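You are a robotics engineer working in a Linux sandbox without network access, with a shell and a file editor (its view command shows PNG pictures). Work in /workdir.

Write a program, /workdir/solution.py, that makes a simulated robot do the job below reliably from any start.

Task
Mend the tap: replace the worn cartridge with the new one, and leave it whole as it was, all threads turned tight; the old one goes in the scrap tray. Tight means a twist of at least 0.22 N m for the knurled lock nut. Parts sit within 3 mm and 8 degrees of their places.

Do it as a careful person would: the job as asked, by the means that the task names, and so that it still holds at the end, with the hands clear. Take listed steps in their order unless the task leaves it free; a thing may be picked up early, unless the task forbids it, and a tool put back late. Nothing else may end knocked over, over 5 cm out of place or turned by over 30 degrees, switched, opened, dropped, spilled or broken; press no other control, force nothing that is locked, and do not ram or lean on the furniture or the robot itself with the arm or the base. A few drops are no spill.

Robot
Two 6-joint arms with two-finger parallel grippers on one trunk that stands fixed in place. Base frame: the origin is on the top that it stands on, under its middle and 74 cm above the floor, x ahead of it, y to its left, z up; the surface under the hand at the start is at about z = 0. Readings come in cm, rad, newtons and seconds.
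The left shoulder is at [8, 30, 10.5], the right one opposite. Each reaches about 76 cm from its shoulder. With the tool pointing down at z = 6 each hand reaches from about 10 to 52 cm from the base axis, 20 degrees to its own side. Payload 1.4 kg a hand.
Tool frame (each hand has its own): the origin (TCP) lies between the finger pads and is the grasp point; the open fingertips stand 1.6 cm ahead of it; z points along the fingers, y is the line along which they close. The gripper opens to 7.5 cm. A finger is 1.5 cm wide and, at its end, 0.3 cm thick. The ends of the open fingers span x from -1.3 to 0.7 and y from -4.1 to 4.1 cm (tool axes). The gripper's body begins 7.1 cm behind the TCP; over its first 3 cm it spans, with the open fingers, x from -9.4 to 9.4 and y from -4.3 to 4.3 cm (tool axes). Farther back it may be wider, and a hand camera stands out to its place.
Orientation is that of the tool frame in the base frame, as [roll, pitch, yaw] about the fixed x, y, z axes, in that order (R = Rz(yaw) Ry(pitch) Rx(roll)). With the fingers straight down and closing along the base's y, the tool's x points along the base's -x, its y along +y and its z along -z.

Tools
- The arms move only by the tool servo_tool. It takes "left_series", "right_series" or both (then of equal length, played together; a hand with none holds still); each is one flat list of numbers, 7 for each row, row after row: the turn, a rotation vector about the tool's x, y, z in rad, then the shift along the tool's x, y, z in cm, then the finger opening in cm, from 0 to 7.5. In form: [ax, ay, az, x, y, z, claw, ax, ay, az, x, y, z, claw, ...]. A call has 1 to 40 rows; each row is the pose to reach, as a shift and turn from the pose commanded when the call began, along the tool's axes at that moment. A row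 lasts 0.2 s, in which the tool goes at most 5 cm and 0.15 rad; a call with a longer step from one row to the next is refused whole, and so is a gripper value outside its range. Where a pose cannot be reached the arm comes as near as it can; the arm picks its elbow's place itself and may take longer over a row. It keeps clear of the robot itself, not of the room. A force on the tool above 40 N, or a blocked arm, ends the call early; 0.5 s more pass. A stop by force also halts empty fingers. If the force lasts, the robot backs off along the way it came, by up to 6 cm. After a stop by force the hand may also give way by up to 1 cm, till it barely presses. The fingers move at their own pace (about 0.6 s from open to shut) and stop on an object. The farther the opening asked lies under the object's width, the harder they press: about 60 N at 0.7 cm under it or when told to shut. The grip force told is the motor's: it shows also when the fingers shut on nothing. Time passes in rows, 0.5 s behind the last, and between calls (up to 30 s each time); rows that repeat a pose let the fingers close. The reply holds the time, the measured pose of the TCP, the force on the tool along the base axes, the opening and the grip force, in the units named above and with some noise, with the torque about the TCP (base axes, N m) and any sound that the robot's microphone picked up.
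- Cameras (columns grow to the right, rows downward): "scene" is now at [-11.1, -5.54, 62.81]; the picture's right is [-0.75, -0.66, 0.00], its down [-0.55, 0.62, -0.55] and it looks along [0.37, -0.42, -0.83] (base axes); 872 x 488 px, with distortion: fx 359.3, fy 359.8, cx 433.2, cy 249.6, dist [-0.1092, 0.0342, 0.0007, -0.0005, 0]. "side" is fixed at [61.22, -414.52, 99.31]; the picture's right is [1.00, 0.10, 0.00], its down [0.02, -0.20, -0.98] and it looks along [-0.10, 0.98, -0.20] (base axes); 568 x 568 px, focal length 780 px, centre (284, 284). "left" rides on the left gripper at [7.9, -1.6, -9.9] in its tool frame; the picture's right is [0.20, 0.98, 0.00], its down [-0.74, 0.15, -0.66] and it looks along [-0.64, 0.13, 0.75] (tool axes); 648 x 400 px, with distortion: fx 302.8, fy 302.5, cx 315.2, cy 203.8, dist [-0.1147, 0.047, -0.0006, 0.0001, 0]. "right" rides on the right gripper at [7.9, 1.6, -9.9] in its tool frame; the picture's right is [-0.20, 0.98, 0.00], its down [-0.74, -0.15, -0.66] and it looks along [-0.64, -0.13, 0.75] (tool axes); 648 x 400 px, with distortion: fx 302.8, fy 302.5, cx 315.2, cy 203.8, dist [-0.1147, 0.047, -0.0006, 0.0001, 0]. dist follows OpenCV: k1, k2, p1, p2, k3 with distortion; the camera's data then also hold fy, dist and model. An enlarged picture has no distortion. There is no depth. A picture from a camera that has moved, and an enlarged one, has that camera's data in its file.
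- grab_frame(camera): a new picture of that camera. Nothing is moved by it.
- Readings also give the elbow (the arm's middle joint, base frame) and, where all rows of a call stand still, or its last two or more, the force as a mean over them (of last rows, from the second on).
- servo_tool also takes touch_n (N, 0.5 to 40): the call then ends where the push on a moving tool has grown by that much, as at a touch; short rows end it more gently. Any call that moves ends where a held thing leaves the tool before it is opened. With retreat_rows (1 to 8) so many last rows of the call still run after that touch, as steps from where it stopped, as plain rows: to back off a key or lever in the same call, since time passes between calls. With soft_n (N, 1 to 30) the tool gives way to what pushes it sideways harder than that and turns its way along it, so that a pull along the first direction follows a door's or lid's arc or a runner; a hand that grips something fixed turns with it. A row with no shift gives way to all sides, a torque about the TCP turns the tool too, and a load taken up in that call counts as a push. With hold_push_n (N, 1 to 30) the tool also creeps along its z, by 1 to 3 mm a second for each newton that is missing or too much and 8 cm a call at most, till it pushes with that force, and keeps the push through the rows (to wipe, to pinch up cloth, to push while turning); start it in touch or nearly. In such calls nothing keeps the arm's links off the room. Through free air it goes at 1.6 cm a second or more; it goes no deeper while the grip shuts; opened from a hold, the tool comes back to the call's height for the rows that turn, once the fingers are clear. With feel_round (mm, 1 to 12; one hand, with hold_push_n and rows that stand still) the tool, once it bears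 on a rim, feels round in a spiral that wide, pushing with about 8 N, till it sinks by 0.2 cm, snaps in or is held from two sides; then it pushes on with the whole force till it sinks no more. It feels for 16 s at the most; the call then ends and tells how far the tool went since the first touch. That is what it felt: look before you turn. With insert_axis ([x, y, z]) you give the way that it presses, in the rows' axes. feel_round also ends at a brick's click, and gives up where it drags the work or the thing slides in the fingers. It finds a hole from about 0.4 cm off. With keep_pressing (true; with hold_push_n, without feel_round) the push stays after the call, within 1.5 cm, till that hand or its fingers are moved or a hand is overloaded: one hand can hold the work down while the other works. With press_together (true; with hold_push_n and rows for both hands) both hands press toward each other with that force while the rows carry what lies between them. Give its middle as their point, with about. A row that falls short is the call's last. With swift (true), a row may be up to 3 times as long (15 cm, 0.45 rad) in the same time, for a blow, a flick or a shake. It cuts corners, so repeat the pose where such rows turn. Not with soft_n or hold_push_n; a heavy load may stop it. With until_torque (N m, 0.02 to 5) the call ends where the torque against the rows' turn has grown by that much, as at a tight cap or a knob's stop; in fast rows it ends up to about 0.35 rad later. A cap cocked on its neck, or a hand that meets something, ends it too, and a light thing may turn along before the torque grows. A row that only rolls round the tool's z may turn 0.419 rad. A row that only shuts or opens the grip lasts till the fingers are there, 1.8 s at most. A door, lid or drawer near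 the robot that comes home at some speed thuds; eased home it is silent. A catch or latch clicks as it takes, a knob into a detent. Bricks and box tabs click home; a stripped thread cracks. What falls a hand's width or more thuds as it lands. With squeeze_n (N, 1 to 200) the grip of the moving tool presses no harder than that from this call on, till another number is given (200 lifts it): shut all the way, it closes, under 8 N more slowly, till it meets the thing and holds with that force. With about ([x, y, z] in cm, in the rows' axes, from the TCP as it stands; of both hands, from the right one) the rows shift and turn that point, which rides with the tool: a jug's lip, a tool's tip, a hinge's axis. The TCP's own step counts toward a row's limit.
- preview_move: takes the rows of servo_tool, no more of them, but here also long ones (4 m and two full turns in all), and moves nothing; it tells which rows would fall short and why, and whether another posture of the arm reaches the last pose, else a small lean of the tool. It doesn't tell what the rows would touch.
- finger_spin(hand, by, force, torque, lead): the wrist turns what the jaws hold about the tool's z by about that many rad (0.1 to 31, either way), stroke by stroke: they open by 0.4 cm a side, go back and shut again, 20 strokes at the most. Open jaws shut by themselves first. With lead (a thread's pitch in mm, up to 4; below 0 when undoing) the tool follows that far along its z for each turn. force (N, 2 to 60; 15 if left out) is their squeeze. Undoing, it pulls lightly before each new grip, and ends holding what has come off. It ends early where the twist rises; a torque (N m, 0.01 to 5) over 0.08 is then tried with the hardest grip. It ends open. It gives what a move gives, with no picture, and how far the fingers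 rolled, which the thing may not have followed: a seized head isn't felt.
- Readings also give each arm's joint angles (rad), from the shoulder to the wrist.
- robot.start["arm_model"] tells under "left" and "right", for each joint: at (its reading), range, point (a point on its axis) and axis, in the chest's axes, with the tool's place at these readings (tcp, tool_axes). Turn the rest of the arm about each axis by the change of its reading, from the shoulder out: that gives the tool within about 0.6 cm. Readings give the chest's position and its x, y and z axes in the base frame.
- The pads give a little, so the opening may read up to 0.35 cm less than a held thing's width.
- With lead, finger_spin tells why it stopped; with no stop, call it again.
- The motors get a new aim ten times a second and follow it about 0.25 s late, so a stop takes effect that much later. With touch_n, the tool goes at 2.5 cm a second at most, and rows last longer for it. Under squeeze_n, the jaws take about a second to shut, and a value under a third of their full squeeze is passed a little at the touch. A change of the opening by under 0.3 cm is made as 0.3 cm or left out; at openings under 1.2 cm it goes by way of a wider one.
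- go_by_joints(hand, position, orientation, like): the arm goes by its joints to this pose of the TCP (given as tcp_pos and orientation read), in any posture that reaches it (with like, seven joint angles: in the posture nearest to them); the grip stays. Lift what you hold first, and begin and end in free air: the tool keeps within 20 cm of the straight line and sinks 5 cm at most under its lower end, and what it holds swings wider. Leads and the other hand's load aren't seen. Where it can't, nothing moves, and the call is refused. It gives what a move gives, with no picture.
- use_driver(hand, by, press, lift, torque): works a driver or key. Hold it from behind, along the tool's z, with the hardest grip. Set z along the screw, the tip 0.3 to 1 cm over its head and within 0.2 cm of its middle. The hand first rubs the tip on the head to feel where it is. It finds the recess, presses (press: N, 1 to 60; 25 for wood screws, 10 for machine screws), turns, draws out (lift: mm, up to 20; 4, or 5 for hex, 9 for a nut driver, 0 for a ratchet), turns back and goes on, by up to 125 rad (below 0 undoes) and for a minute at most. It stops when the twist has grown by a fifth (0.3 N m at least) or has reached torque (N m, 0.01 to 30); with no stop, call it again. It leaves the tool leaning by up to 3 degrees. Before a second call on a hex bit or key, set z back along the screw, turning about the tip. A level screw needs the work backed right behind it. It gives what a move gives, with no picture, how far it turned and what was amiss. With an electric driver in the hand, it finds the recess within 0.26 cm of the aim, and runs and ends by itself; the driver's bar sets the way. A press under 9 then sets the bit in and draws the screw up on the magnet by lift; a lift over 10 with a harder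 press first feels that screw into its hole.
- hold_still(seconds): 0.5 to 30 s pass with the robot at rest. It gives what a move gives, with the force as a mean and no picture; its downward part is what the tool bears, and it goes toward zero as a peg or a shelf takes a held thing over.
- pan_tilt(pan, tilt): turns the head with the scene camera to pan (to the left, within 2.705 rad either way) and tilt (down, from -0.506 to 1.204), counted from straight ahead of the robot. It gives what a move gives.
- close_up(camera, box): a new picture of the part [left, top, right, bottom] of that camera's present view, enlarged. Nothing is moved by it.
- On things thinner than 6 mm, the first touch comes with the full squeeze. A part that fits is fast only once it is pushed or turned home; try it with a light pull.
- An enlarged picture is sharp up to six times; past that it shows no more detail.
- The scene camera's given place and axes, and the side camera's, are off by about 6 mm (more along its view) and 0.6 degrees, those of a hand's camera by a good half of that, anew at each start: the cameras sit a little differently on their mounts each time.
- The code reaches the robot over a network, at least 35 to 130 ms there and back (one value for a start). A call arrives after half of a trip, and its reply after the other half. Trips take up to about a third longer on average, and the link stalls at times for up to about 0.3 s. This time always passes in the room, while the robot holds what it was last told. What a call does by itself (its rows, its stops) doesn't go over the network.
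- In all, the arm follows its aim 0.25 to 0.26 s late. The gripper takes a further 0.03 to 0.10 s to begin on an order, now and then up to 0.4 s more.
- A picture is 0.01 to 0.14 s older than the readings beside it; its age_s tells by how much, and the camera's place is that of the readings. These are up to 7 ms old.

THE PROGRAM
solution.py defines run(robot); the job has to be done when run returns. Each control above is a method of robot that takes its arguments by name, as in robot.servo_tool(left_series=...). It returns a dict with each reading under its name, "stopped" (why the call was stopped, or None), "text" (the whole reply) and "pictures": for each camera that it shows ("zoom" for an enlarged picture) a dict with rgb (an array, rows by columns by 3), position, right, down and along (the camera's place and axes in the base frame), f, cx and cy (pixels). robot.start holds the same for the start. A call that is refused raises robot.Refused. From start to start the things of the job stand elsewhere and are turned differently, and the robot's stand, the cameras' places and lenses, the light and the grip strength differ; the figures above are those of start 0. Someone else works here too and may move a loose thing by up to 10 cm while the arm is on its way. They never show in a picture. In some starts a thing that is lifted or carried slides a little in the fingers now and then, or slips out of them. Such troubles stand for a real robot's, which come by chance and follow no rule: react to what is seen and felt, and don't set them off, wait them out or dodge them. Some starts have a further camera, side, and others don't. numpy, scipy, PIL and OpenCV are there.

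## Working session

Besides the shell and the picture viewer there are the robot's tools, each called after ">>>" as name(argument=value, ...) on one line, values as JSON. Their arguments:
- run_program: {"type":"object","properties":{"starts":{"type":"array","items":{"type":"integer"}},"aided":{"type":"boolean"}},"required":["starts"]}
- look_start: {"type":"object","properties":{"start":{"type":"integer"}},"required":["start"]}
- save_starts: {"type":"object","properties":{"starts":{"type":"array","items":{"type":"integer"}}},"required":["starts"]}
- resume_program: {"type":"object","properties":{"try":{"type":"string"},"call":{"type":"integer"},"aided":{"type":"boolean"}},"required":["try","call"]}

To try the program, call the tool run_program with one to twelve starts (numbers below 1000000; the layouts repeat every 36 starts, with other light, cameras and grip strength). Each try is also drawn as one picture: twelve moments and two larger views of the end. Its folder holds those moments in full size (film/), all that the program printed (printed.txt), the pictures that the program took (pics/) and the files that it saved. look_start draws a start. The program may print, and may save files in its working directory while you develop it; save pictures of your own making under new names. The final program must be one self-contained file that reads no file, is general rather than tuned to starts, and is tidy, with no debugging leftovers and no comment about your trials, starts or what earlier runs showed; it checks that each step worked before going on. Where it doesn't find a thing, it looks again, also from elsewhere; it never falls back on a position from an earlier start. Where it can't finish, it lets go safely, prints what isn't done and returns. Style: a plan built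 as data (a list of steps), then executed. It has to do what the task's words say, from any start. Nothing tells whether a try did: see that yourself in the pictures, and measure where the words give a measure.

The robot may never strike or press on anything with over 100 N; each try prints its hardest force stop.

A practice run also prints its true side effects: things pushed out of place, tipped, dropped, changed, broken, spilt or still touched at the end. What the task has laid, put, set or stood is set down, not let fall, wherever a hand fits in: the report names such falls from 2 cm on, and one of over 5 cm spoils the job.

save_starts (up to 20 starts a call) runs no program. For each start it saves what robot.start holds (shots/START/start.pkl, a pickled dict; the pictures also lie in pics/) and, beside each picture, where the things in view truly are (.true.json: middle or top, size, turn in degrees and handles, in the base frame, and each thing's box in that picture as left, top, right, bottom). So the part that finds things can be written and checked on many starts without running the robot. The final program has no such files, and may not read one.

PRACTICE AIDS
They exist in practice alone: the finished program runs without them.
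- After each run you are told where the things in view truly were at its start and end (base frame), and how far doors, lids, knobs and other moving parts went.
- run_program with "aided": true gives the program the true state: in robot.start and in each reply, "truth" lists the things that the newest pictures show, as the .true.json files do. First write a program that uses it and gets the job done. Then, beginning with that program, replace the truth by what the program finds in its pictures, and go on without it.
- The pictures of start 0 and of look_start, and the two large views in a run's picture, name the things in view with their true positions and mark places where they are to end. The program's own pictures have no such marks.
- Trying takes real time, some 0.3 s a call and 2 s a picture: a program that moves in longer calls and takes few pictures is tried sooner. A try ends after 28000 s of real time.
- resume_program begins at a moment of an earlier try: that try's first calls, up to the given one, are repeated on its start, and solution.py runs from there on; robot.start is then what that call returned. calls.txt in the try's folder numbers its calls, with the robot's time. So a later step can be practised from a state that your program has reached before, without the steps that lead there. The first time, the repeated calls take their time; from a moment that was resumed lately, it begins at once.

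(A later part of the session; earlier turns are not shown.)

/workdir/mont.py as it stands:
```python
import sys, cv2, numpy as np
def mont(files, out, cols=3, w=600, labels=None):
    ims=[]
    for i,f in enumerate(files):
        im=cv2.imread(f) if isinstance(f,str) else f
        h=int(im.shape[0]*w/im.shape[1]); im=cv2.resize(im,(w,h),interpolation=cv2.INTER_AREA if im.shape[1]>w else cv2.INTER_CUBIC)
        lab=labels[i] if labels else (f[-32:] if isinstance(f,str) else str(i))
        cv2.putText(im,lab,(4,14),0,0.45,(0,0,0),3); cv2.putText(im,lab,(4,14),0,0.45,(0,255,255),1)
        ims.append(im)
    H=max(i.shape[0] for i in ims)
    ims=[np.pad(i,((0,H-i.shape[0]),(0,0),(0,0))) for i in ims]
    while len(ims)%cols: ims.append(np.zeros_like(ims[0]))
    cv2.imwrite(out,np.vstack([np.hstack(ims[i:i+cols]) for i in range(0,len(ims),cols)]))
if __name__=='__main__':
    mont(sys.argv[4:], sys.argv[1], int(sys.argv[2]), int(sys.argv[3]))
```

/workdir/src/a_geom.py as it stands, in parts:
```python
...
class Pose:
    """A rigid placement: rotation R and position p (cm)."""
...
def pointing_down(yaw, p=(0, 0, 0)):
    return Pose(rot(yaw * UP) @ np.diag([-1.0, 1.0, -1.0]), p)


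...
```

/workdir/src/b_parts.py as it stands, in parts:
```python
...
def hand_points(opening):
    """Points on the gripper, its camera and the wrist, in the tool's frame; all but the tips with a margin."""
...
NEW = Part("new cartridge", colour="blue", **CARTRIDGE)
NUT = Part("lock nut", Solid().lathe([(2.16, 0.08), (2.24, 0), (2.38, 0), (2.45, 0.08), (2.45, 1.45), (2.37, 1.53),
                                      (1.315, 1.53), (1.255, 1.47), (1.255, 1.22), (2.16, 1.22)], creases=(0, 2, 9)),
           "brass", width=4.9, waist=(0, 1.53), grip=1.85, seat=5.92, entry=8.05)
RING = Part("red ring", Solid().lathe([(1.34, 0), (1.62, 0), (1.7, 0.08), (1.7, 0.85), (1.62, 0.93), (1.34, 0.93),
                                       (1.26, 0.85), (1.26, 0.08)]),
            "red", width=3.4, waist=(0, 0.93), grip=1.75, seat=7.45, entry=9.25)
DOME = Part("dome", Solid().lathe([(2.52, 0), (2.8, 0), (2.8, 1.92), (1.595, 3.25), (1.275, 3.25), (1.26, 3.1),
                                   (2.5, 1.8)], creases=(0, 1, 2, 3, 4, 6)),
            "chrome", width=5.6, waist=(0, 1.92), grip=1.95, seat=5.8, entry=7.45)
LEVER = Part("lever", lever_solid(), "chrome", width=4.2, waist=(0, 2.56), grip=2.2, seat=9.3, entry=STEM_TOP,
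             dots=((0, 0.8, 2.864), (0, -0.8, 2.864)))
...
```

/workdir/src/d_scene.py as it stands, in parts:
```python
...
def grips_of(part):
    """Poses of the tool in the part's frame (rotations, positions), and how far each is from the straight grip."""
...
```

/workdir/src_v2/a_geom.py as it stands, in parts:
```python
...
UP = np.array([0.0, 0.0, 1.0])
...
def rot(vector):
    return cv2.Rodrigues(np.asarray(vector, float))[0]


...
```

```bash
cd /workdir; cat dev.py devrun.py; cat d1.py
```

```text
# ================================================================ DEV ONLY
import pickle, time
np.set_printoptions(precision=2, suppress=True, linewidth=220)
LOGF = open("log.txt", "w")
def log(*a): print(*a, file=LOGF, flush=True)
class Spy:
    def __init__(s, robot): s.r = robot; s.start = robot.start; s.Refused = robot.Refused; s.n = 0; s.last = robot.start; s.truth = robot.start.get("truth", []); s.t = 0; s.places = {}
    def __getattr__(s, name):
        def call(**kw):
            r = getattr(s.r, name)(**kw); s.n += 1
            if "truth" in r:
                s.truth = r["truth"]
                for t in s.truth:
                    if "centre" in t:
                        old = s.places.get(t["name"]); s.places[t["name"]] = t["centre"]; held = JOB[0] and JOB[0].held
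                        if old is not None and np.linalg.norm(np.subtract(old, t["centre"])) > 0.5 and not (held and held.name.split()[-1] in t["name"]):
                            log(f"   MOVED#{s.n}", t["name"], old, "->", t["centre"], t["yaw"], t.get("tilt"))
            if "right_tcp_pos" in r: s.last = r; s.t = r["time"]
            if name == "servo_tool":
                h = "left" if "left_series" in kw else "right"; H = HANDS.get(h)
                ex = {k: v for k, v in r.items() if not k.startswith(("left_", "right_", "chest", "head ", "time", "text", "pictures", "stopped", "truth")) and "joints allow" not in k and "stops so far" not in k}
                if H: keep = H.heard; H.take_readings(r); H.heard = keep
                T = REF[0].inv() @ H.tool
                log(f"{s.n} t{r['time']:.0f} n{len(kw[h+'_series'])//7}", T.p, f"yaw{T.yaw:.2f}", "tilt", np.degrees(T.R[:2, 2]).round(1), "F", np.round(r[h + "_wrist_force"], 1), "Tz", r[h + "_ft_torque"][2], "w", r[h + "_gripper_width"], r[h + "_finger_force"],
                    {k: v for k, v in kw.items() if "series" not in k} or "", (r["stopped"] or "").replace("stopped in ", "").replace("(right hand)", "").replace("the force on the tool changed by as much as was asked", "TOUCH")[:170], str(ex)[:200] if ex else "")
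            return r
        return call
HANDS = {}; REF = [Pose()]
def tru(robot, name):
    return next((t for t in robot.truth if name in t["name"] and "centre" in t), None)
import traceback, io, base64
_fit_part = fit_part
def fit_part(shot, part, guess, axes, spreads, screens, reach=0.6):
    t = time.process_time(); fit = _fit_part(shot, part, guess, axes, spreads, screens, reach); n = SPY[0].n
    H = JOB[0].hand or JOB[0].hands[1]
    d = guess.twist_to(fit.pose); loc = H.tool.inv() @ fit.pose; w = REF[0].inv() @ fit.pose
    log(f"   fit#{n} {part.name} sup {fit.support:.2f} tap", w.p, f"yaw {np.degrees(w.yaw):.1f} tilt {np.degrees(w.tilt):.1f} | tool", loc.p, np.degrees(loc.R[:2, 2]).round(1), f"moved {np.linalg.norm(d[3:]):.2f} cpu {time.process_time() - t:.1f}")
    im = np.clip(255 * (shot.image[:, :, ::-1] / 255) ** .8, 0, 255).astype(np.uint8)
    for u in shot.project(fit.pose @ seen_outline(shot, part.solid, fit.pose, screens)[0]): cv2.circle(im, (int(u[0] * 16), int(u[1] * 16)), 18, (0, 255, 0), -1, cv2.LINE_AA, 4)
    cv2.imwrite(f"fit_{n:03d}.jpg", im)
    pickle.dump((n, {k: v for k, v in vars(shot).items() if k not in ("image", "pose")}, (shot.pose.R, shot.pose.p), part.name, (guess.R, guess.p), axes, spreads, (H.tool.R, H.tool.p), H.width, (REF[0].R, REF[0].p), len(screens), reach), open(f"fit_{n:03d}.pkl", "wb"))
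    return fit
_sight = Hand.sight_tap
def sight_tap(self, tap, reach=1.0):
    REF[0] = tap; before = self.tool; s = _sight(self, tap, reach); d = before.twist_to(self.tool)
    log(f"   see#{SPY[0].n}", s is not None, np.degrees(d[:3]), d[3:], *(("dq", np.degrees(self.offsets), self.foot, self.mount.p) if len(self.views) < 4 else ()))
    return s
Hand.sight_tap = sight_tap
SPY = [None]; JOB = [None]
NAMED = {k: v for k, v in globals().items() if (isinstance(v, type) and v.__module__ == __name__) or isinstance(v, Part)}
NAMED.update(Fit=Fit, Block=Block)
class Saver(pickle.Pickler):
    def persistent_id(s, o): return "robot" if isinstance(o, Spy) else next((k for k, v in NAMED.items() if v is o), None)
class Loader(pickle.Unpickler):
    def persistent_load(s, k): return SPY[0] if k == "robot" else NAMED[k]
def run(robot):
    robot = SPY[0] = Spy(robot); t0 = time.time(); first = 0
    if RESUME:
        first, robot.n, job = Loader(io.BytesIO(base64.b64decode(RESUME))).load(); REF[0] = job.tap
        for h in job.hands:
            if "right_tcp_pos" in robot.start: h.take_readings(robot.start)
        if "time" in robot.start: robot.t = robot.start["time"]
    else: job = Job(robot)
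    JOB[0] = job; HANDS.update({h.side: h for h in job.hands})
    try:
        if 'experiment' in globals(): return experiment(job)
        for i, (what, action, *args) in list(enumerate(PLAN))[first:]:
            Saver(open(f"state_{i:02d}_{robot.n}.pkl", "wb")).dump((i, robot.n, job))
            for attempt in range(4):
                log("==", i, what, attempt, f"call {robot.n} real {time.time() - t0:.0f}")
                try: action(job, *args); break
                except Trouble as e: log("!! TROUBLE", e); print("trouble:", what, e)
            else: print("GAVE UP", what); return
            for t in robot.truth:
                if "centre" in t and args and args[0].name.split()[-1] in t["name"] and "carton" not in t["name"]: log("   TRUTH", t["name"], t["centre"], t["yaw"], t.get("tilt"), t.get("foot_top_z"))
            if i >= LAST: return
    except Exception:
        log(traceback.format_exc()); print(traceback.format_exc()[-700:])
exec(open('off2.py').read())
def picfile(f,n):
    d=os.path.dirname(f); calls=[l.split() for l in open(d+'/calls.txt')]
    k=[int(c[0]) for c in calls if c[3] in('grab_frame','close_up')].index(n)
    return [p for p in sorted(glob.glob(d+'/pics/*.png')) if '/000_' not in p][k]
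def loaddrop(f):
    n,attrs,pose,name,tool,width,tap,truth=L(f)
    s=Shot.__new__(Shot); vars(s).update(attrs); s.pose=Pose(*pose)
    s.image=cv2.imread(picfile(f,n))[:,:,::-1].astype(np.float32)*s.gain
    part=next(p for p in (WORN,NEW,NUT,RING,DOME,LEVER) if p.name==name)
    t=next((t for t in truth if name.replace('red ring','ring') in t['name'] and 'centre' in t),None)
    return s,part,Pose(*tool),width,Pose(*tap),t,truth
def bgr(s): return np.clip(s.image[:,:,::-1],0,255).astype(np.uint8)
def grid(ims,cols,w=324):
    h=int(w*ims[0].shape[0]/ims[0].shape[1]); ims=[cv2.resize(i,(w,h),interpolation=cv2.INTER_AREA) for i in ims]
    ims+= [np.zeros_like(ims[0])]*(-len(ims)%cols)
    return np.vstack([np.hstack(ims[i:i+cols]) for i in range(0,len(ims),cols)])
```

```bash
cd /workdir; ls runs | tr '\n' ' '; echo; for s in 0 1 2 3 4 5 6 12 13 15 18 19; do echo "-- $s"; grep -E "TROUBLE|MOVED|left the|slid|slip" runs/020_start$s/log.txt | cut -c1-230 | head -12; done; cat exp.py | head -60; cat off2.py | head -40
```

```text
002_start0 003_start0 004_start0 005_start0 006_start0 007_start0 008_start0 009_start0 010_start1 010_start12 010_start14 010_start18 010_start7 010_start9 011_start0 012_start0 013_start1 014_start0 015_start0 015_start1 016_start0 016_start1 016_start36 017_start0 017_start1 018_start0 019_start0 020_start0 020_start1 020_start12 020_start13 020_start15 020_start18 020_start19 020_start2 020_start3 020_start4 020_start5 020_start6 021_start0 021_start1 021_start10 021_start11 021_start14 021_start16 021_start3 021_start4 021_start5 021_start7 021_start8 021_start9 022_start0 
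-- 0
-- 1
-- 2
25 t32 n15 [-10.28   5.77   4.76] yaw1.27 tilt [-1.3 -3.9] F [-0.4 -3.3  1.4] Tz -0.01 w 0.0 37.5 {'touch_n': 11} row 15 : the held thing left the tool; the commanded pose is now the measured one 
!! TROUBLE the lever slipped out of the fingers
126 t215 n15 [ 6.54  3.11 13.24] yaw1.95 tilt [0.8 0.2] F [0.4 2.  0.4] Tz -0.08 w 0.0 35.6  row 9 : the held thing left the tool; the commanded pose is now the measured one {'heard': 'thud'}
!! TROUBLE the lock nut slipped out of the fingers
219 t333 n12 [ 0.33  0.21 14.61] yaw0.06 tilt [-0.6  0.1] F [ 0.2  0.8 -0.6] Tz 0.01 w 0.0 37.1  row 12 : the held thing left the tool; the commanded pose is now the measured one 
!! TROUBLE the lock nut slipped out of the fingers
!! TROUBLE the lock nut isn't to be found
!! TROUBLE the lock nut isn't to be found
!! TROUBLE the lock nut isn't to be found
-- 3
   MOVED#65 red heat limit ring [36.9, -7.0, 2.1] -> [36.9, -7.0, 0.5] -24.0 0
-- 4
   MOVED#105 knurled lock nut [23.5, -20.0, 7.2] -> [23.5, -19.9, 7.8] 43.0 0
-- 5
   MOVED#105 knurled lock nut [23.5, -20.0, 7.2] -> [23.5, -19.9, 7.8] 20.0 1
-- 6
   MOVED#105 knurled lock nut [23.5, -10.0, 7.2] -> [23.5, -9.9, 7.8] 7.0 0
   MOVED#275 chrome dome cover [25.2, -30.3, 1.7] -> [30.4, -30.3, 1.7] -130.0 0
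-- 12
-- 13
-- 15
60 t93 n13 [ 9.25 -7.6  10.93] yaw1.23 tilt [-0.3 -0.1] F [-1.9 -0.8 -2. ] Tz 0.03 w 0.0 41.6  row 10 : the held thing left the tool; the commanded pose is now the measured one {'heard': 'thud'}
!! TROUBLE the red ring slipped out of the fingers
-- 18
!! TROUBLE there is no room for the worn cartridge
!! TROUBLE there is no room for the worn cartridge
!! TROUBLE there is no room for the worn cartridge
!! TROUBLE there is no room for the worn cartridge
-- 19
   MOVED#4 leaflet [50.0, 1.8, 13.3] -> [49.3, 7.4, 13.3] -104.0 0
   MOVED#105 knurled lock nut [23.5, -10.0, 7.2] -> [23.5, -9.9, 7.7] 14.0 1
   MOVED#272 leaflet [49.3, 7.8, 13.3] -> [50.0, 7.3, 13.3] -102.0 0
def experiment(job):
    robot = job.robot; job.survey(); H = job.hand
    for k, (yaw, lean) in enumerate(((0.1, 0), (1.67, 0), (1.67, 0.8), (1.67, -0.8))):
        job.travel(pointing_down(yaw, (30, -42, 13)) @ Pose(rot((0, lean, 0))))
        cam = "side" if k < 2 else "scene"
        s = Shot(robot.grab_frame(camera=cam)["pictures"][cam])
        z = close_up(robot, cam, s, H.tool @ np.array([(x, y, w) for x in (-14, 12) for y in (-8, 8) for w in (3, -28)]))
        pickle.dump((z.image.astype(np.uint8), {k: v for k, v in vars(z).items() if k not in ("image", "pose")}, (z.pose.R, z.pose.p), (H.tool.R, H.tool.p), H.q), open(f"hand_{k}.pkl", "wb"))
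import sys, pickle, glob, json, os
import numpy as np, cv2
np.set_printoptions(precision=3,suppress=True,linewidth=200)
for _f in sorted(glob.glob('/workdir/src/*.py')): exec(compile(open(_f).read(),_f,'exec'))
from mont import mont
def L(p): return pickle.load(open(p,'rb'))
def loadpic(path):
    j=json.load(open(path.replace('.png','.json'))); p={k:(np.array(v) if isinstance(v,list) else v) for k,v in j.items()}
    p['rgb']=cv2.imread(path)[:,:,::-1].copy(); return p
def draw(shot,pts=(),k=1,col=(0,255,0),im=None):
    if im is None: im=cv2.resize(np.clip(shot.image[:,:,::-1],0,255).astype(np.uint8),None,fx=k,fy=k,interpolation=cv2.INTER_CUBIC)
    for u in pts:
        if np.all(np.abs(u)<5000): cv2.circle(im,(int(((u[0]+.5)*k-.5)*16),int(((u[1]+.5)*k-.5)*16)),14,col,-1,cv2.LINE_AA,4)
    return im
COL=[(200,0,0),(0,140,0),(0,0,220),(0,160,220),(180,0,180),(160,160,0),(0,0,0),(120,120,255)]
def plot(series,title='',ylim=None,w=480,h=300,line=False):
    im=np.full((h,w,3),255,np.uint8); X=np.concatenate([s[0] for s in series]);Y=np.concatenate([s[1] for s in series])
    x0,x1=X.min(),X.max()+1e-9; y0,y1=ylim or (Y.min(),Y.max()+1e-9)
    f=lambda x,y:(int(40+(x-x0)/(x1-x0)*(w-50)),int(h-20-(y-y0)/(y1-y0)*(h-40)))
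    for y in np.linspace(y0,y1,5): cv2.line(im,f(x0,y),f(x1,y),(210,210,210)); cv2.putText(im,f'{y:.3g}',(0,f(x0,y)[1]+4),0,.4,(0,0,0))
    for x in np.linspace(x0,x1,5): cv2.line(im,f(x,y0),f(x,y1),(210,210,210)); cv2.putText(im,f'{x:.3g}',(f(x,y0)[0]-14,h-4),0,.4,(0,0,0))
    for i,s in enumerate(series):
        c=COL[(s[2] if len(s)>2 else i)%8]; P=[f(x,np.clip(y,y0,y1)) for x,y in zip(s[0],s[1])]
        for p in P: cv2.circle(im,p,2,c,-1)
        if line: cv2.polylines(im,[np.array(P)],False,c)
    cv2.putText(im,title,(w//2,14),0,.5,(0,0,0)); return im
def picfile(f,n):
    d=os.path.dirname(f); calls=[l.split() for l in open(d+'/calls.txt')]
    k=[int(c[0]) for c in calls if c[3] in('grab_frame','close_up')].index(n)
    return [p for p in sorted(glob.glob(d+'/pics/*.png')) if '/000_' not in p][k]
def loadfit(f):
    n,attrs,pose,name,guess,axes,spreads,tool,width,tap,ns,reach=L(f)
    s=Shot.__new__(Shot); vars(s).update(attrs); s.pose=Pose(*pose)
    if isinstance(n,int): s.image=cv2.imread(picfile(f,n))[:,:,::-1].astype(np.float32)*s.gain
    else: s.image=n.astype(np.float32)
    part=next(p for p in (WORN,NEW,NUT,RING,DOME,LEVER) if p.name==name)
    return s,part,Pose(*guess),axes,spreads,[(Pose(*tool),fingers_solid(width))],Pose(*tap),reach
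```

```bash
cd /workdir; cat s2.py | tail -70; ls runs/021_start0 | tr '\n' ' ' | cut -c1-1500; cat summ.py last.sh
```

```text
            continue
        eyes = np.einsum("oij,oi->oj", turns, unit(shot.pose.p - centres))
        rows = sketches(part)[np.argmax(eyes @ EYES.T, axis=1)]
        pixels, normals = shot.normals(rows[..., :3] @ turns.transpose(0, 2, 1) + centres[:, None],
                                       rows[..., 3:] @ turns.transpose(0, 2, 1))
        pitch = 0.22 * scale
        cells = np.clip(np.round((pixels - spot) / pitch).astype(int), -40, 40) + 40
        steps = pitch * np.arange(-40 - span // 2, 41 + span // 2)
        grid = spot + np.stack(np.meshgrid(steps, steps), -1)
        windows = sliding_window_view(np.array([sample(m, grid) for m in maps]) * shot.within(grid), (span, span), axis=(1, 2))
        ways = np.round(np.arctan2(normals[..., 1], normals[..., 0]) * 8 / np.pi).astype(int) % 8
        scores = sum(windows[way, cell[:, 1], cell[:, 0]] for way, cell in zip(ways.T, cells.transpose(1, 0, 2)))
        best = scores.max(axis=(1, 2)) * np.where(resting, 1, PRIOR) / 56
        for i in np.argsort(-best)[:6]:
            shift = np.array(np.unravel_index(scores[i].argmax(), (span, span)))[::-1] - span // 2
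            centre = shot.at_height(shot.project(centres[i]) + pitch * shift, centres[i, 2])[0]
            found.append((best[i], Pose(turns[i], centre - turns[i] @ part.middle)))
    return sorted(found, key=lambda f: -f[0])
PRIOR = 0.85
def colour_share(shot, part, pose, screens, colour=None):
    points = pose @ part.filling
    shown = shot.within(shot.project(points))
    for place, screen in screens: shown &= ~screen.hides(place.inv() @ points, place.inv() @ shot.pose.p)
    return (coloured(sample(shot.image, shot.project(points)), colour or part.colour) & shown).sum() / max(shown.sum(), 1), shown.mean()
def tap_blocks(tap): return [Block(tap, (4.6, 12.4), 1.0), Block(tap, (2.0, 9.2), 3.8), Block(tap, (2.8, 2.8), 9.2), Block(tap @ upright(0, (-4, 0, 0)), (3.0, 1.3), 4.5)]
def places_near(around, reach, blocks):
    g = np.arange(-reach, reach + .1, 2.5); P = np.array([around + (x, y, 0) for x in g for y in g if np.hypot(x, y) <= reach])
    beside, above = gaps(P, blocks); top = np.where(beside < 2.0, -above, 0).max(0)
    return [p + z * UP for p, t in zip(P, top) for z in np.arange(0, t + .1, 1.8)]
def alike(part, a, b):
    return np.linalg.norm(a @ part.middle - b @ part.middle) < 1.0 and np.linalg.norm((a.R - b.R)[:, 0 if part is LEVER else 2:]) < 0.45
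def one(f):
    s, part, tool, w, tap, t, truth = loaddrop(f)
    if t is None: return None
    ttap = np.array([23.5, -10 if abs(tap.p[1] + 10) < 4 else -20, 0]); c = np.array(t['centre']) + tap.p - ttap
    if not s.within(s.project(c), 15): return None
    screens = [(tool, fingers_solid(w)), (tap, TAP_BODY)] + [(tap.shifted(3.6 * UP), NEW.solid)] * (not part.keyed)
    t0 = time.process_time(); found = likely_poses(s, part, places_near(tool.p * [1, 1, 0], 13, tap_blocks(tap)), screens); t1 = time.process_time()
    groups = []
    for sc, p in found:
        g = next((g for g in groups if np.linalg.norm(s.project(p @ part.middle) - s.project(g[0] @ part.middle)) < 2.5 * s.scale_at(p.p)), None)
        if g is None:
            if len(groups) < 6 and colour_share(s, part, p, screens)[0] > 0.2: groups.append([p])
        elif len(g) < 8 and not any(alike(part, p, q) for q in g): g.append(p)
    def good(p):
        tl = np.degrees(p.tilt); tt = t['tilt']
        if part is RING: tl, tt = min(tl, 180 - tl), min(tt, 180 - tt)
        return np.linalg.norm(p @ part.middle - c) < 1.5 and abs(tl - tt) < 13
    gi = next((i for i, g in enumerate(groups) if np.linalg.norm(s.project(g[0] @ part.middle) - s.project(c)) < 2.5 * s.scale_at(c)), -1)
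    zs = [z for z in glob.glob(os.path.dirname(f) + '/dropz_*.pkl') if 0 <= int(z[-7:-4]) - int(f[-7:-4]) <= 2]
    name = f[14:-4].replace('/drop', ''); out = f"{name:7} {part.name[:6]} tilt {t['tilt']:3} z {t['centre'][2]:4} d {np.linalg.norm((c - tool.p)[:2]):4.1f} t {t1 - t0:.1f} group {gi:2}/{len(groups)}"
    if gi < 0: 
        im = bgr(s); cv2.circle(im, tuple(s.project(c).astype(int)), 4, (0, 0, 255), -1); cv2.putText(im, name, (5, 30), 0, 1, (0, 255, 255), 2); cv2.imwrite(f'view/s/{name}.jpg', im)
        return out + ' MISS'
    z = loaddrop(zs[0])[0] if zs else s
    fits = []
    for p in groups[gi]:
        fit = refine(s, part, p, (p, np.eye(3), [0.2] * 3 + [1, 1, 1]), screens, (0.3, 0.18))
        fits.append(refine(z, part, fit.pose, (fit.pose, np.eye(3), [0.2] * 3 + [1, 1, 1]), screens, (0.2, 0.12, 0.07, 0.04, 0.03)))
    fits = [x._replace(support=x.support * min(1, 0.3 + colour_share(z, part, x.pose, screens)[1])) for x in fits]
    ok = [good(x.pose) for x in fits]; best = int(np.argmax([x.support for x in fits]))
    im = draw(z, z.project(fits[best].pose @ seen_outline(z, part.solid, fits[best].pose, screens)[0])); cv2.putText(im, name + f' {fits[best].support:.2f}', (5, 30), 0, 1, (0, 255, 255), 2); cv2.imwrite(f'view/s/{name}.jpg', im)
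    sh = colour_share(z, part, fits[best].pose, screens)
    return out + f" {'Z' if zs else 'w'} ok {max([x.support for x, o in zip(fits, ok) if o], default=0):.2f} bad {max([x.support for x, o in zip(fits, ok) if not o], default=0):.2f} tilt {np.degrees(fits[best].pose.tilt):.0f} col {sh[0]:.2f} shown {sh[1]:.2f} {'GOOD' if ok[best] else 'WRONG'}"
if __name__ == '__main__':
    import multiprocessing as mp; os.makedirs('view/s', exist_ok=True); cv2.setNumThreads(1)
    with mp.Pool(os.cpu_count()) as pool: res = [r for r in pool.map(one, sorted(glob.glob('runs/021_*/drop_*.pkl')), 4) if r]
    res.sort(key=lambda r: r[8:]); open('view/s/all.txt', 'w').write('\n'.join(res))
    print(len(res), collections.Counter(r.split()[-1] + (' Z' if ' Z ' in r else '') for r in res), collections.Counter(r.split('group')[1].split('/')[0] for r in res))
    print('\n'.join(r for r in res if 'GOOD' not in r or float(r.split(' ok ')[1][:4]) < max(0.62, 0.06 + float(r.split(' bad ')[1][:4]))))
calls.txt drop_025.pkl drop_028.pkl drop_032.pkl drop_046.pkl drop_059.pkl drop_062.pkl drop_066.pkl drop_130.pkl drop_133.pkl drop_137.pkl drop_151.pkl drop_170.pkl drop_173.pkl drop_177.pkl dropz_030.pkl dropz_034.pkl dropz_064.pkl dropz_068.pkl dropz_135.pkl dropz_139.pkl dropz_175.pkl dropz_179.pkl film film.png fit_003.jpg fit_003.pkl fit_155.jpg fit_155.pkl fit_156.jpg fit_156.pkl fit_161.jpg fit_161.pkl fit_167.jpg fit_167.pkl log.txt pics printed.txt scene_013.pkl scene_026.pkl scene_047.pkl scene_060.pkl scene_131.pkl scene_152.pkl scene_171.pkl solution.py 
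import pickle, json, glob, sys
for s in range(36):
    try: d=pickle.load(open(f'shots/{s}/start.pkl','rb'))
    except: continue
    t={}
    for f in glob.glob(f'shots/{s}/pics/*.true.json'):
        j=json.load(open(f))
        if isinstance(j,dict): j=j.get('things',j)
        for o in j:
            if 'centre' in o: t[o['name']]=o
    print(s, d['right_tcp_pos'], d['head pan, tilt'], d['chest position'], list(d['pictures']))
    for n,o in t.items():
        if 'carton' in n: continue
        print('     ',n,o['centre'],o['size'],o['yaw'])
ls -d /workdir/runs/* | tail -1
```

View /workdir/start0/pics/000_scene.png

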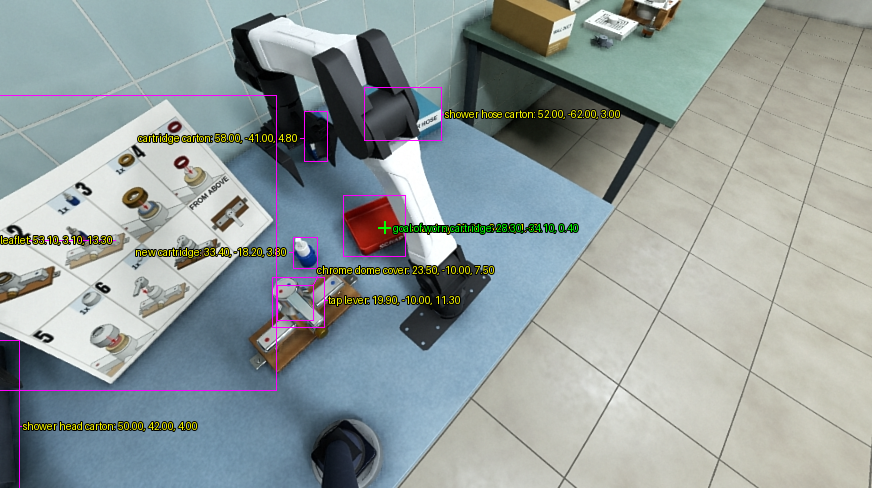

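```bash
cd /workdir; cat > t12.py <<'E'
import pickle, json, glob
for s in range(20):
    d=pickle.load(open(f'shots/{s}/start.pkl','rb'))
    t={}
    for f in glob.glob(f'shots/{s}/pics/*.true.json'):
        j=json.load(open(f))
        if isinstance(j,dict): j=j.get('things',j)
        for o in j:
            if 'centre' in o: t[o['name']]=o
    g=lambda k:next(((o['centre'][:2],o['yaw']) for n,o in t.items() if k in n and 'carton' not in n),None)
    print(s,'dome',g('dome'),'new',g('new'),'tray',g('tray'),'leaf',g('leaflet'), d['left_tcp_pos'], [ (n[:12],o['centre'][:2]) for n,o in t.items() if 'carton' in n and o['centre'][0]<48])
E
python3 t12.py; tail -25 runs/020_start13/printed.txt | cut -c1-300; grep -n "" runs/020_start13/log.txt | sed -n 1,14p | cut -c1-200
```

```text
0 dome ([23.5, -10.0], -90.0) new ([33.4, -18.2], 48.0) tray ([28.3, -34.1], -109.0) leaf ([53.1, 3.1], -79.0) [39.96, 29.7, 13.02] []
1 dome ([23.5, -10.0], -90.0) new ([34.4, -18.8], -64.0) tray ([36.9, -31.8], -25.0) leaf ([58.8, -3.0], -88.0) [39.99, 29.63, 13.03] []
2 dome ([23.5, -10.0], -90.0) new ([34.8, -18.6], -72.0) tray ([21.0, -41.4], -63.0) leaf ([56.6, -0.8], -85.0) [39.96, 29.66, 11.46] []
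3 dome ([23.5, -10.0], -90.0) new ([29.8, -26.2], 6.0) tray ([34.6, -40.2], -69.0) leaf ([57.8, -3.0], -83.0) [39.98, 29.68, 11.68] []
4 dome ([23.5, -20.0], -90.0) new ([32.8, -21.2], -37.0) tray ([16.9, -49.6], -113.0) leaf ([52.1, -20.7], -106.0) [39.95, 29.62, 13.01] []
5 dome ([23.5, -20.0], -90.0) new ([28.2, -39.2], -141.0) tray ([14.5, -53.4], -62.0) leaf ([57.4, -21.1], -102.0) [39.99, 29.63, 13.11] []
6 dome ([23.5, -10.0], -90.0) new ([34.7, -16.3], -139.0) tray ([39.3, -38.8], -100.0) leaf ([58.5, -4.2], -78.0) [39.99, 29.63, 13.04] []
7 dome ([23.5, -20.0], -90.0) new ([33.3, -19.9], -124.0) tray ([19.4, -43.9], 83.0) leaf ([59.8, -11.7], -93.0) [39.97, 29.67, 13.02] []
8 dome ([23.5, -20.0], -90.0) new ([34.9, -24.4], 130.0) tray ([14.6, -53.4], -53.0) leaf ([58.2, -7.4], -101.0) [39.95, 29.64, 12.09] []
9 dome ([23.5, -10.0], -90.0) new ([34.5, -34.0], -8.0) tray ([23.4, -34.6], -96.0) leaf ([52.9, -6.9], -82.0) [39.99, 29.69, 13.03] []
10 dome ([23.5, -10.0], -90.0) new ([34.2, -19.5], 124.0) tray ([27.0, -37.6], -68.0) leaf ([58.5, -3.1], -101.0) [39.95, 29.65, 11.48] []
11 dome ([23.5, -10.0], -90.0) new ([38.7, -23.6], -84.0) tray ([30.7, -40.2], -105.0) leaf ([55.0, -12.1], -92.0) [39.93, 29.65, 13.02] []
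12 dome ([23.5, -10.0], -90.0) new ([38.4, -8.6], -19.0) tray ([31.9, -36.6], -91.0) leaf ([55.6, -12.2], -81.0) [39.93, 29.68, 12.12] []
13 dome ([23.5, -10.0], -90.0) new ([14.2, -0.7], -174.0) tray ([25.8, -33.0], -67.0) leaf ([53.5, -9.7], -105.0) [39.98, 29.68, 13.26] []
14 dome ([23.5, -20.0], -90.0) new ([32.4, -35.0], -119.0) tray ([18.2, -46.7], -116.0) leaf ([62.6, -21.2], -91.0) [39.71, 29.66, 13.14] []
15 dome ([23.5, -10.0], -90.0) new ([12.9, -16.2], -177.0) tray ([40.7, -38.9], -111.0) leaf ([52.6, -7.4], -91.0) [39.97, 29.67, 12.23] []
16 dome ([23.5, -10.0], -90.0) new ([34.2, -17.2], -153.0) tray ([29.8, -37.0], 145.0) leaf ([54.7, -3.6], -94.0) [39.94, 29.67, 13.0] []
17 dome ([23.5, -20.0], -90.0) new ([33.8, -41.1], -117.0) tray ([16.9, -47.0], -111.0) leaf ([59.6, -12.9], -94.0) [39.91, 29.66, 13.03] []
18 dome ([13.5, 10.0], -90.0) new ([29.1, 13.3], 166.0) tray ([15.4, -11.9], -109.0) leaf ([52.2, 8.9], -89.0) [39.96, 29.64, 13.01] [('shower hose ', [42.0, -42.0]), ('shower head ', [40.0, 62.0])]
19 dome ([23.5, -10.0], -90.0) new ([11.8, -13.6], 75.0) tray ([27.2, -43.4], -121.0) leaf ([50.0, 1.8], -101.0) [39.94, 29.65, 13.04] []
1:== 0 find the tap 0 call 0 real 0
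2:   fit#3 new cartridge sup 0.76 tap [12.21 -1.18  0.74] yaw -84.8 tilt 0.5 | tool [26.55 20.89 12.37] [-0.5  0.9] moved 0.97 cpu 0.3
3:4 t5 n10 [ 26.62 -10.18  16.41] yaw0.10 tilt [-0.3  0.4] F [4.2 3.5 1.9] Tz 0.07 w 7.49 0.1   
4:   see#7 True [ 0.39 -1.24  2.66] [-1.7  -0.5   0.02] dq [ 0.92 -0.41  0.05 -0.78  0.46 -1.74] [-1.68 -0.75 -0.09] [  8.15   1.82 -10.04]
5:8 t8 n6 [ 1.57  1.48 16.42] yaw0.67 tilt [0.5 0.7] F [-1.1 -1.9 -2.1] Tz -0.08 w 7.49 0.1   
6:   see#9 True [-0.16 -0.19 -0.14] [ 0.    0.08 -0.01] dq [ 0.58 -0.37  0.03 -0.83  0.56 -2.04] [-1.85 -0.58 -0.08] [  8.15   1.83 -10.04]
7:10 t11 n11 [-0.13 -0.11 16.44] yaw-0.50 tilt [-0.2 -0.3] F [3.8 2.6 2.5] Tz 0.03 w 7.49 0.0   
8:   see#11 True [0.13 0.16 0.23] [-0.06 -0.04  0.05] dq [ 0.11 -0.24 -0.04 -0.9   0.51 -2.57] [-2.09 -0.44 -0.03] [  8.15   1.83 -10.04]
9:== 1 pull off the lever 0 call 12 real 26
10:13 t14 n7 [-0.09 -0.13 15.78] yaw0.07 tilt [-0.2 -0.1] F [-1.5 -1.7 -1.9] Tz -0.07 w 6.19 0.2   
11:   see#14 True [-0.02  0.03 -0.16] [ 0.07 -0.06  0.01]
12:15 t15 n4 [-0.04 -0.04 14.88] yaw0.07 tilt [-0.2 -0.2] F [0.7 0.7 1.1] Tz -0.02 w 6.19 0.1 {'touch_n': 11}  
13:16 t17 n7 [-0.08  0.12 12.45] yaw0.07 tilt [-0.3 -0.1] F [ 1.1 -0.6  1.2] Tz -0.04 w 6.19 0.0 {'touch_n': 11}  
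14:17 t18 n2 [-0.07 -0.1  11.82] yaw0.07 tilt [-0.5 -0.3] F [1.6 1.5 1.2] Tz -0.08 w 6.19 0.1 {'touch_n': 11}  
```

View /workdir/runs/020_start13/film.png

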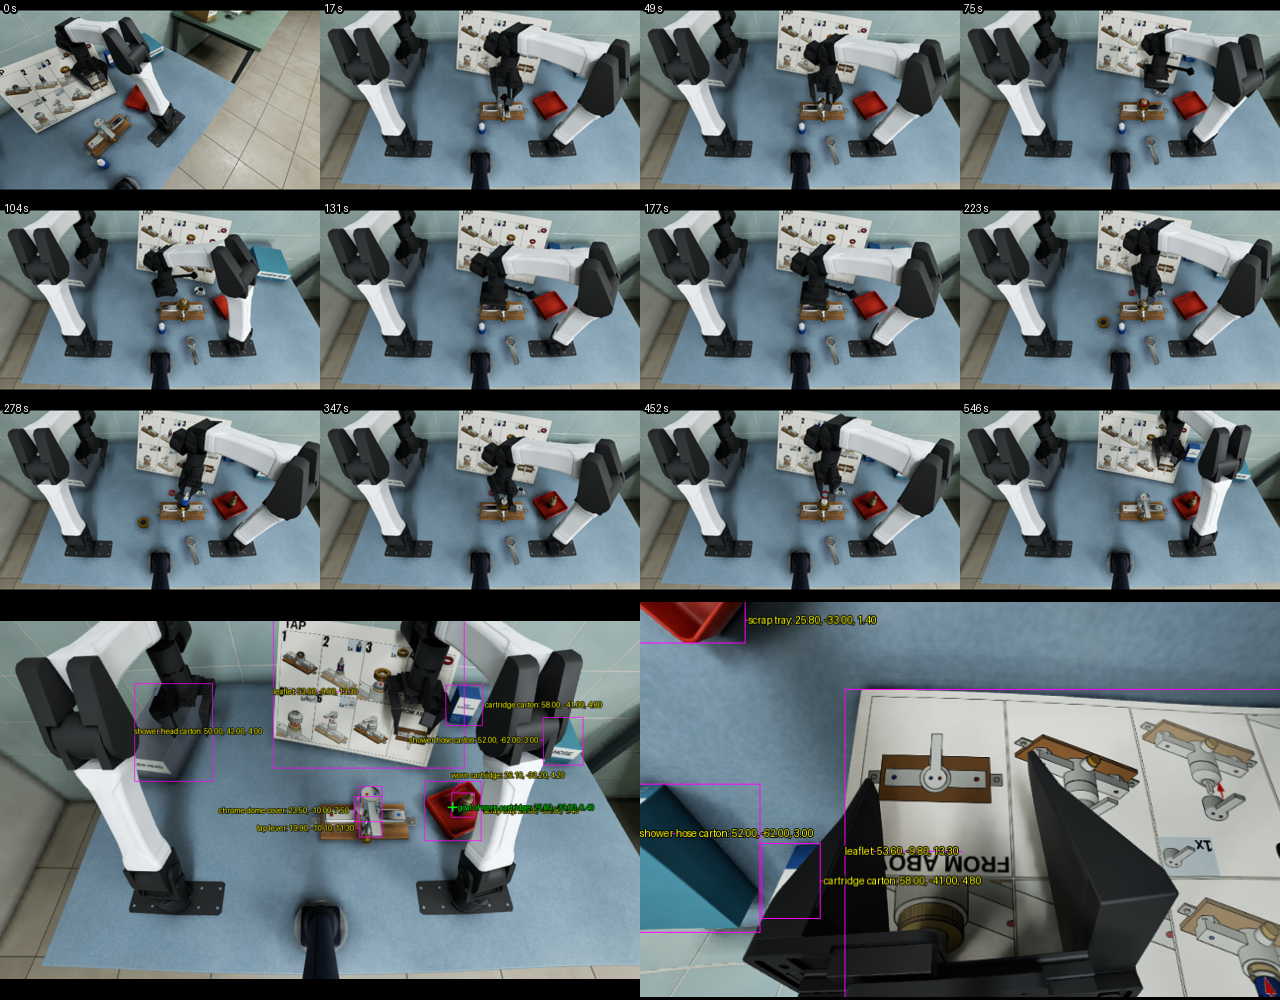

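```bash
cd /workdir; grep -h -o '"name": "scrap tray"[^}]*' shots/0/pics/000_scene.true.json | cut -c1-400; python3 - <<'E'
exec(open('d1.py').read())
j=json.load(open('shots/0/pics/000_scene.true.json'))
if isinstance(j,dict): j=j.get('things',j)
print([o for o in j if 'tray' in o['name']][:1])
for lean in (-1.0,-0.9,-0.8,0.55,0.65,0.75):
    t=pointing_down(0,(0,0,2.45))@Pose(rot((0,lean,0)))@Pose(p=-1.2*UP)
    print(lean, t.R[:,2], (t@hand_points(6.9))[:,2].min())
print(len(hand_points(7)))
for p in (NEW,NUT,RING,DOME,LEVER):
    import time; t=time.time(); g=grips_of(p); print(p.name,len(g[0]),time.time()-t, np.bincount(g[2].astype(int)//4)[:8])
E
ls runs/020_start0/pics | sed -n 40,70p | tr '\n' ' '; grep -n "== 10" -A14 runs/020_start0/log.txt | cut -c1-170
```

```text
"name": "scrap tray", "top": [28.3, -34.1, 0.4], "size": [12.0, 10.0], "yaw": -109.0
"name": "scrap tray", "centre": [28.3, -34.1, 1.4], "size": [13.0, 11.0, 2.8], "yaw": -109.0, "tilt": 0, "foot_top_z": [0.0, 2.8], "box": [343, 195, 405, 256]
[{'name': 'scrap tray', 'top': [28.3, -34.1, 0.4], 'size': [12.0, 10.0], 'yaw': -109.0}]
-1.0 [ 0.841  0.    -0.54 ] -0.2623194266812341
-0.9 [ 0.783  0.    -0.622] 1.3028267322083003
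-0.8 [ 0.717  0.    -0.697] 1.7409036617214202
0.55 [-0.523  0.    -0.853] 1.6755402189830182
0.65 [-0.605  0.    -0.796] 0.5792005963869973
0.75 [-0.682  0.    -0.732] -0.49844661697218795
58
new cartridge 32400 0.4221992492675781 [3600 9400 4180 7960 2582 4678]
lock nut 32400 0.3216664791107178 [3540 7460 8400 6172 3108 3360  360]
red ring 16200 0.1399681568145752 [1980 8820 5100  300]
dome 32400 0.30426740646362305 [3180 8080 6060 8960 2520 3600]
lever 32400 0.08263635635375977 [2400 8820  516 4342 2137 7666 1594 1005]
052_zoom.png 060_right.json 060_right.png 061_zoom.json 061_zoom.png 064_right.json 064_right.png 076_right.json 076_right.png 077_zoom.json 077_zoom.png 084_right.json 084_right.png 085_zoom.json 085_zoom.png 088_right.json 088_right.png 136_right.json 136_right.png 137_zoom.json 137_zoom.png 144_right.json 144_right.png 145_zoom.json 145_zoom.png 148_right.json 148_right.png 158_right.json 158_right.png 159_zoom.json 159_zoom.png 134:== 10 put the worn cartridge in the scrap tray 0 call 126 real 424
135-127 t243 n15 [  4.87 -24.38  10.18] yaw0.00 tilt [-0.5  0. ] F [ 3.  -0.6  0.4] Tz -0.06 w 2.26 41.4   
136-   fit#129 worn cartridge sup 0.88 tap [  4.85 -24.4    4.82] yaw -4.8 tilt 0.3 | tool [-0.04 -0.03  5.36] [0.3 0.3] moved 0.06 cpu 0.4
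137-130 t246 n7 [  4.84 -24.76   7.2 ] yaw0.01 tilt [-0.8  0.2] F [-1.4  0.4  1.3] Tz -0.06 w 2.26 41.1 {'touch_n': 11}  
138-131 t250 n21 [  4.77 -24.8    5.65] yaw0.01 tilt [-1.1  0.1] F [-5.   0.8 -0.3] Tz -0.02 w 2.26 41.3 {'touch_n': 6} row 15 : TOUCH; the commanded pose now lies on the
139-132 t252 n9 [  4.75 -24.82   5.66] yaw0.01 tilt [-0.7  0.2] F [ 4.2 -0.4  1.7] Tz -0.06 w 2.26 41.2 {'touch_n': 6} row 5 : TOUCH; the commanded pose now lies on the r
140-133 t253 n2 [  4.74 -24.81   5.67] yaw0.01 tilt [-0.7  0.2] F [ 4.8 -0.9  0.1] Tz -0.04 w 4.37 0.1   
141-134 t255 n9 [  4.86 -24.88  10.59] yaw0.02 tilt [-0.4  0.2] F [-0.8  0.2 -3.4] Tz -0.06 w 4.37 0.1   
142-   fit#136 worn cartridge sup 0.80 tap [  4.65 -24.9    0.34] yaw -4.6 tilt 1.4 | tool [ 0.13 -0.06 10.25] [-0.1  1.5] moved 0.11 cpu 0.5
143-   TRUTH new cartridge [33.4, -18.2, 3.8] 48.0 0 [0.0, 7.6]
144-   TRUTH worn cartridge [28.5, -34.4, 4.2] -94.0 0 [0.4, 8.0]
145-== 11 put in the new cartridge 0 call 136 real 453
146-137 t259 n10 [ 9.9  -7.92 10.57] yaw-0.56 tilt [0.4 0.9] F [-5.8 -1.7 -2.6] Tz 0.03 w 4.37 0.1   
147-   fit#139 new cartridge sup 0.87 tap [ 9.76 -8.34 -0.21] yaw -42.0 tilt 0.7 | tool [-0.13 -0.62 10.78] [0.5 1.6] moved 0.35 cpu 0.5
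148-140 t261 n1 [ 9.53 -8.1  10.33] yaw-0.57 tilt [-0.   0.7] F [5.  2.7 1.7] Tz 0.02 w 4.37 0.2   
```

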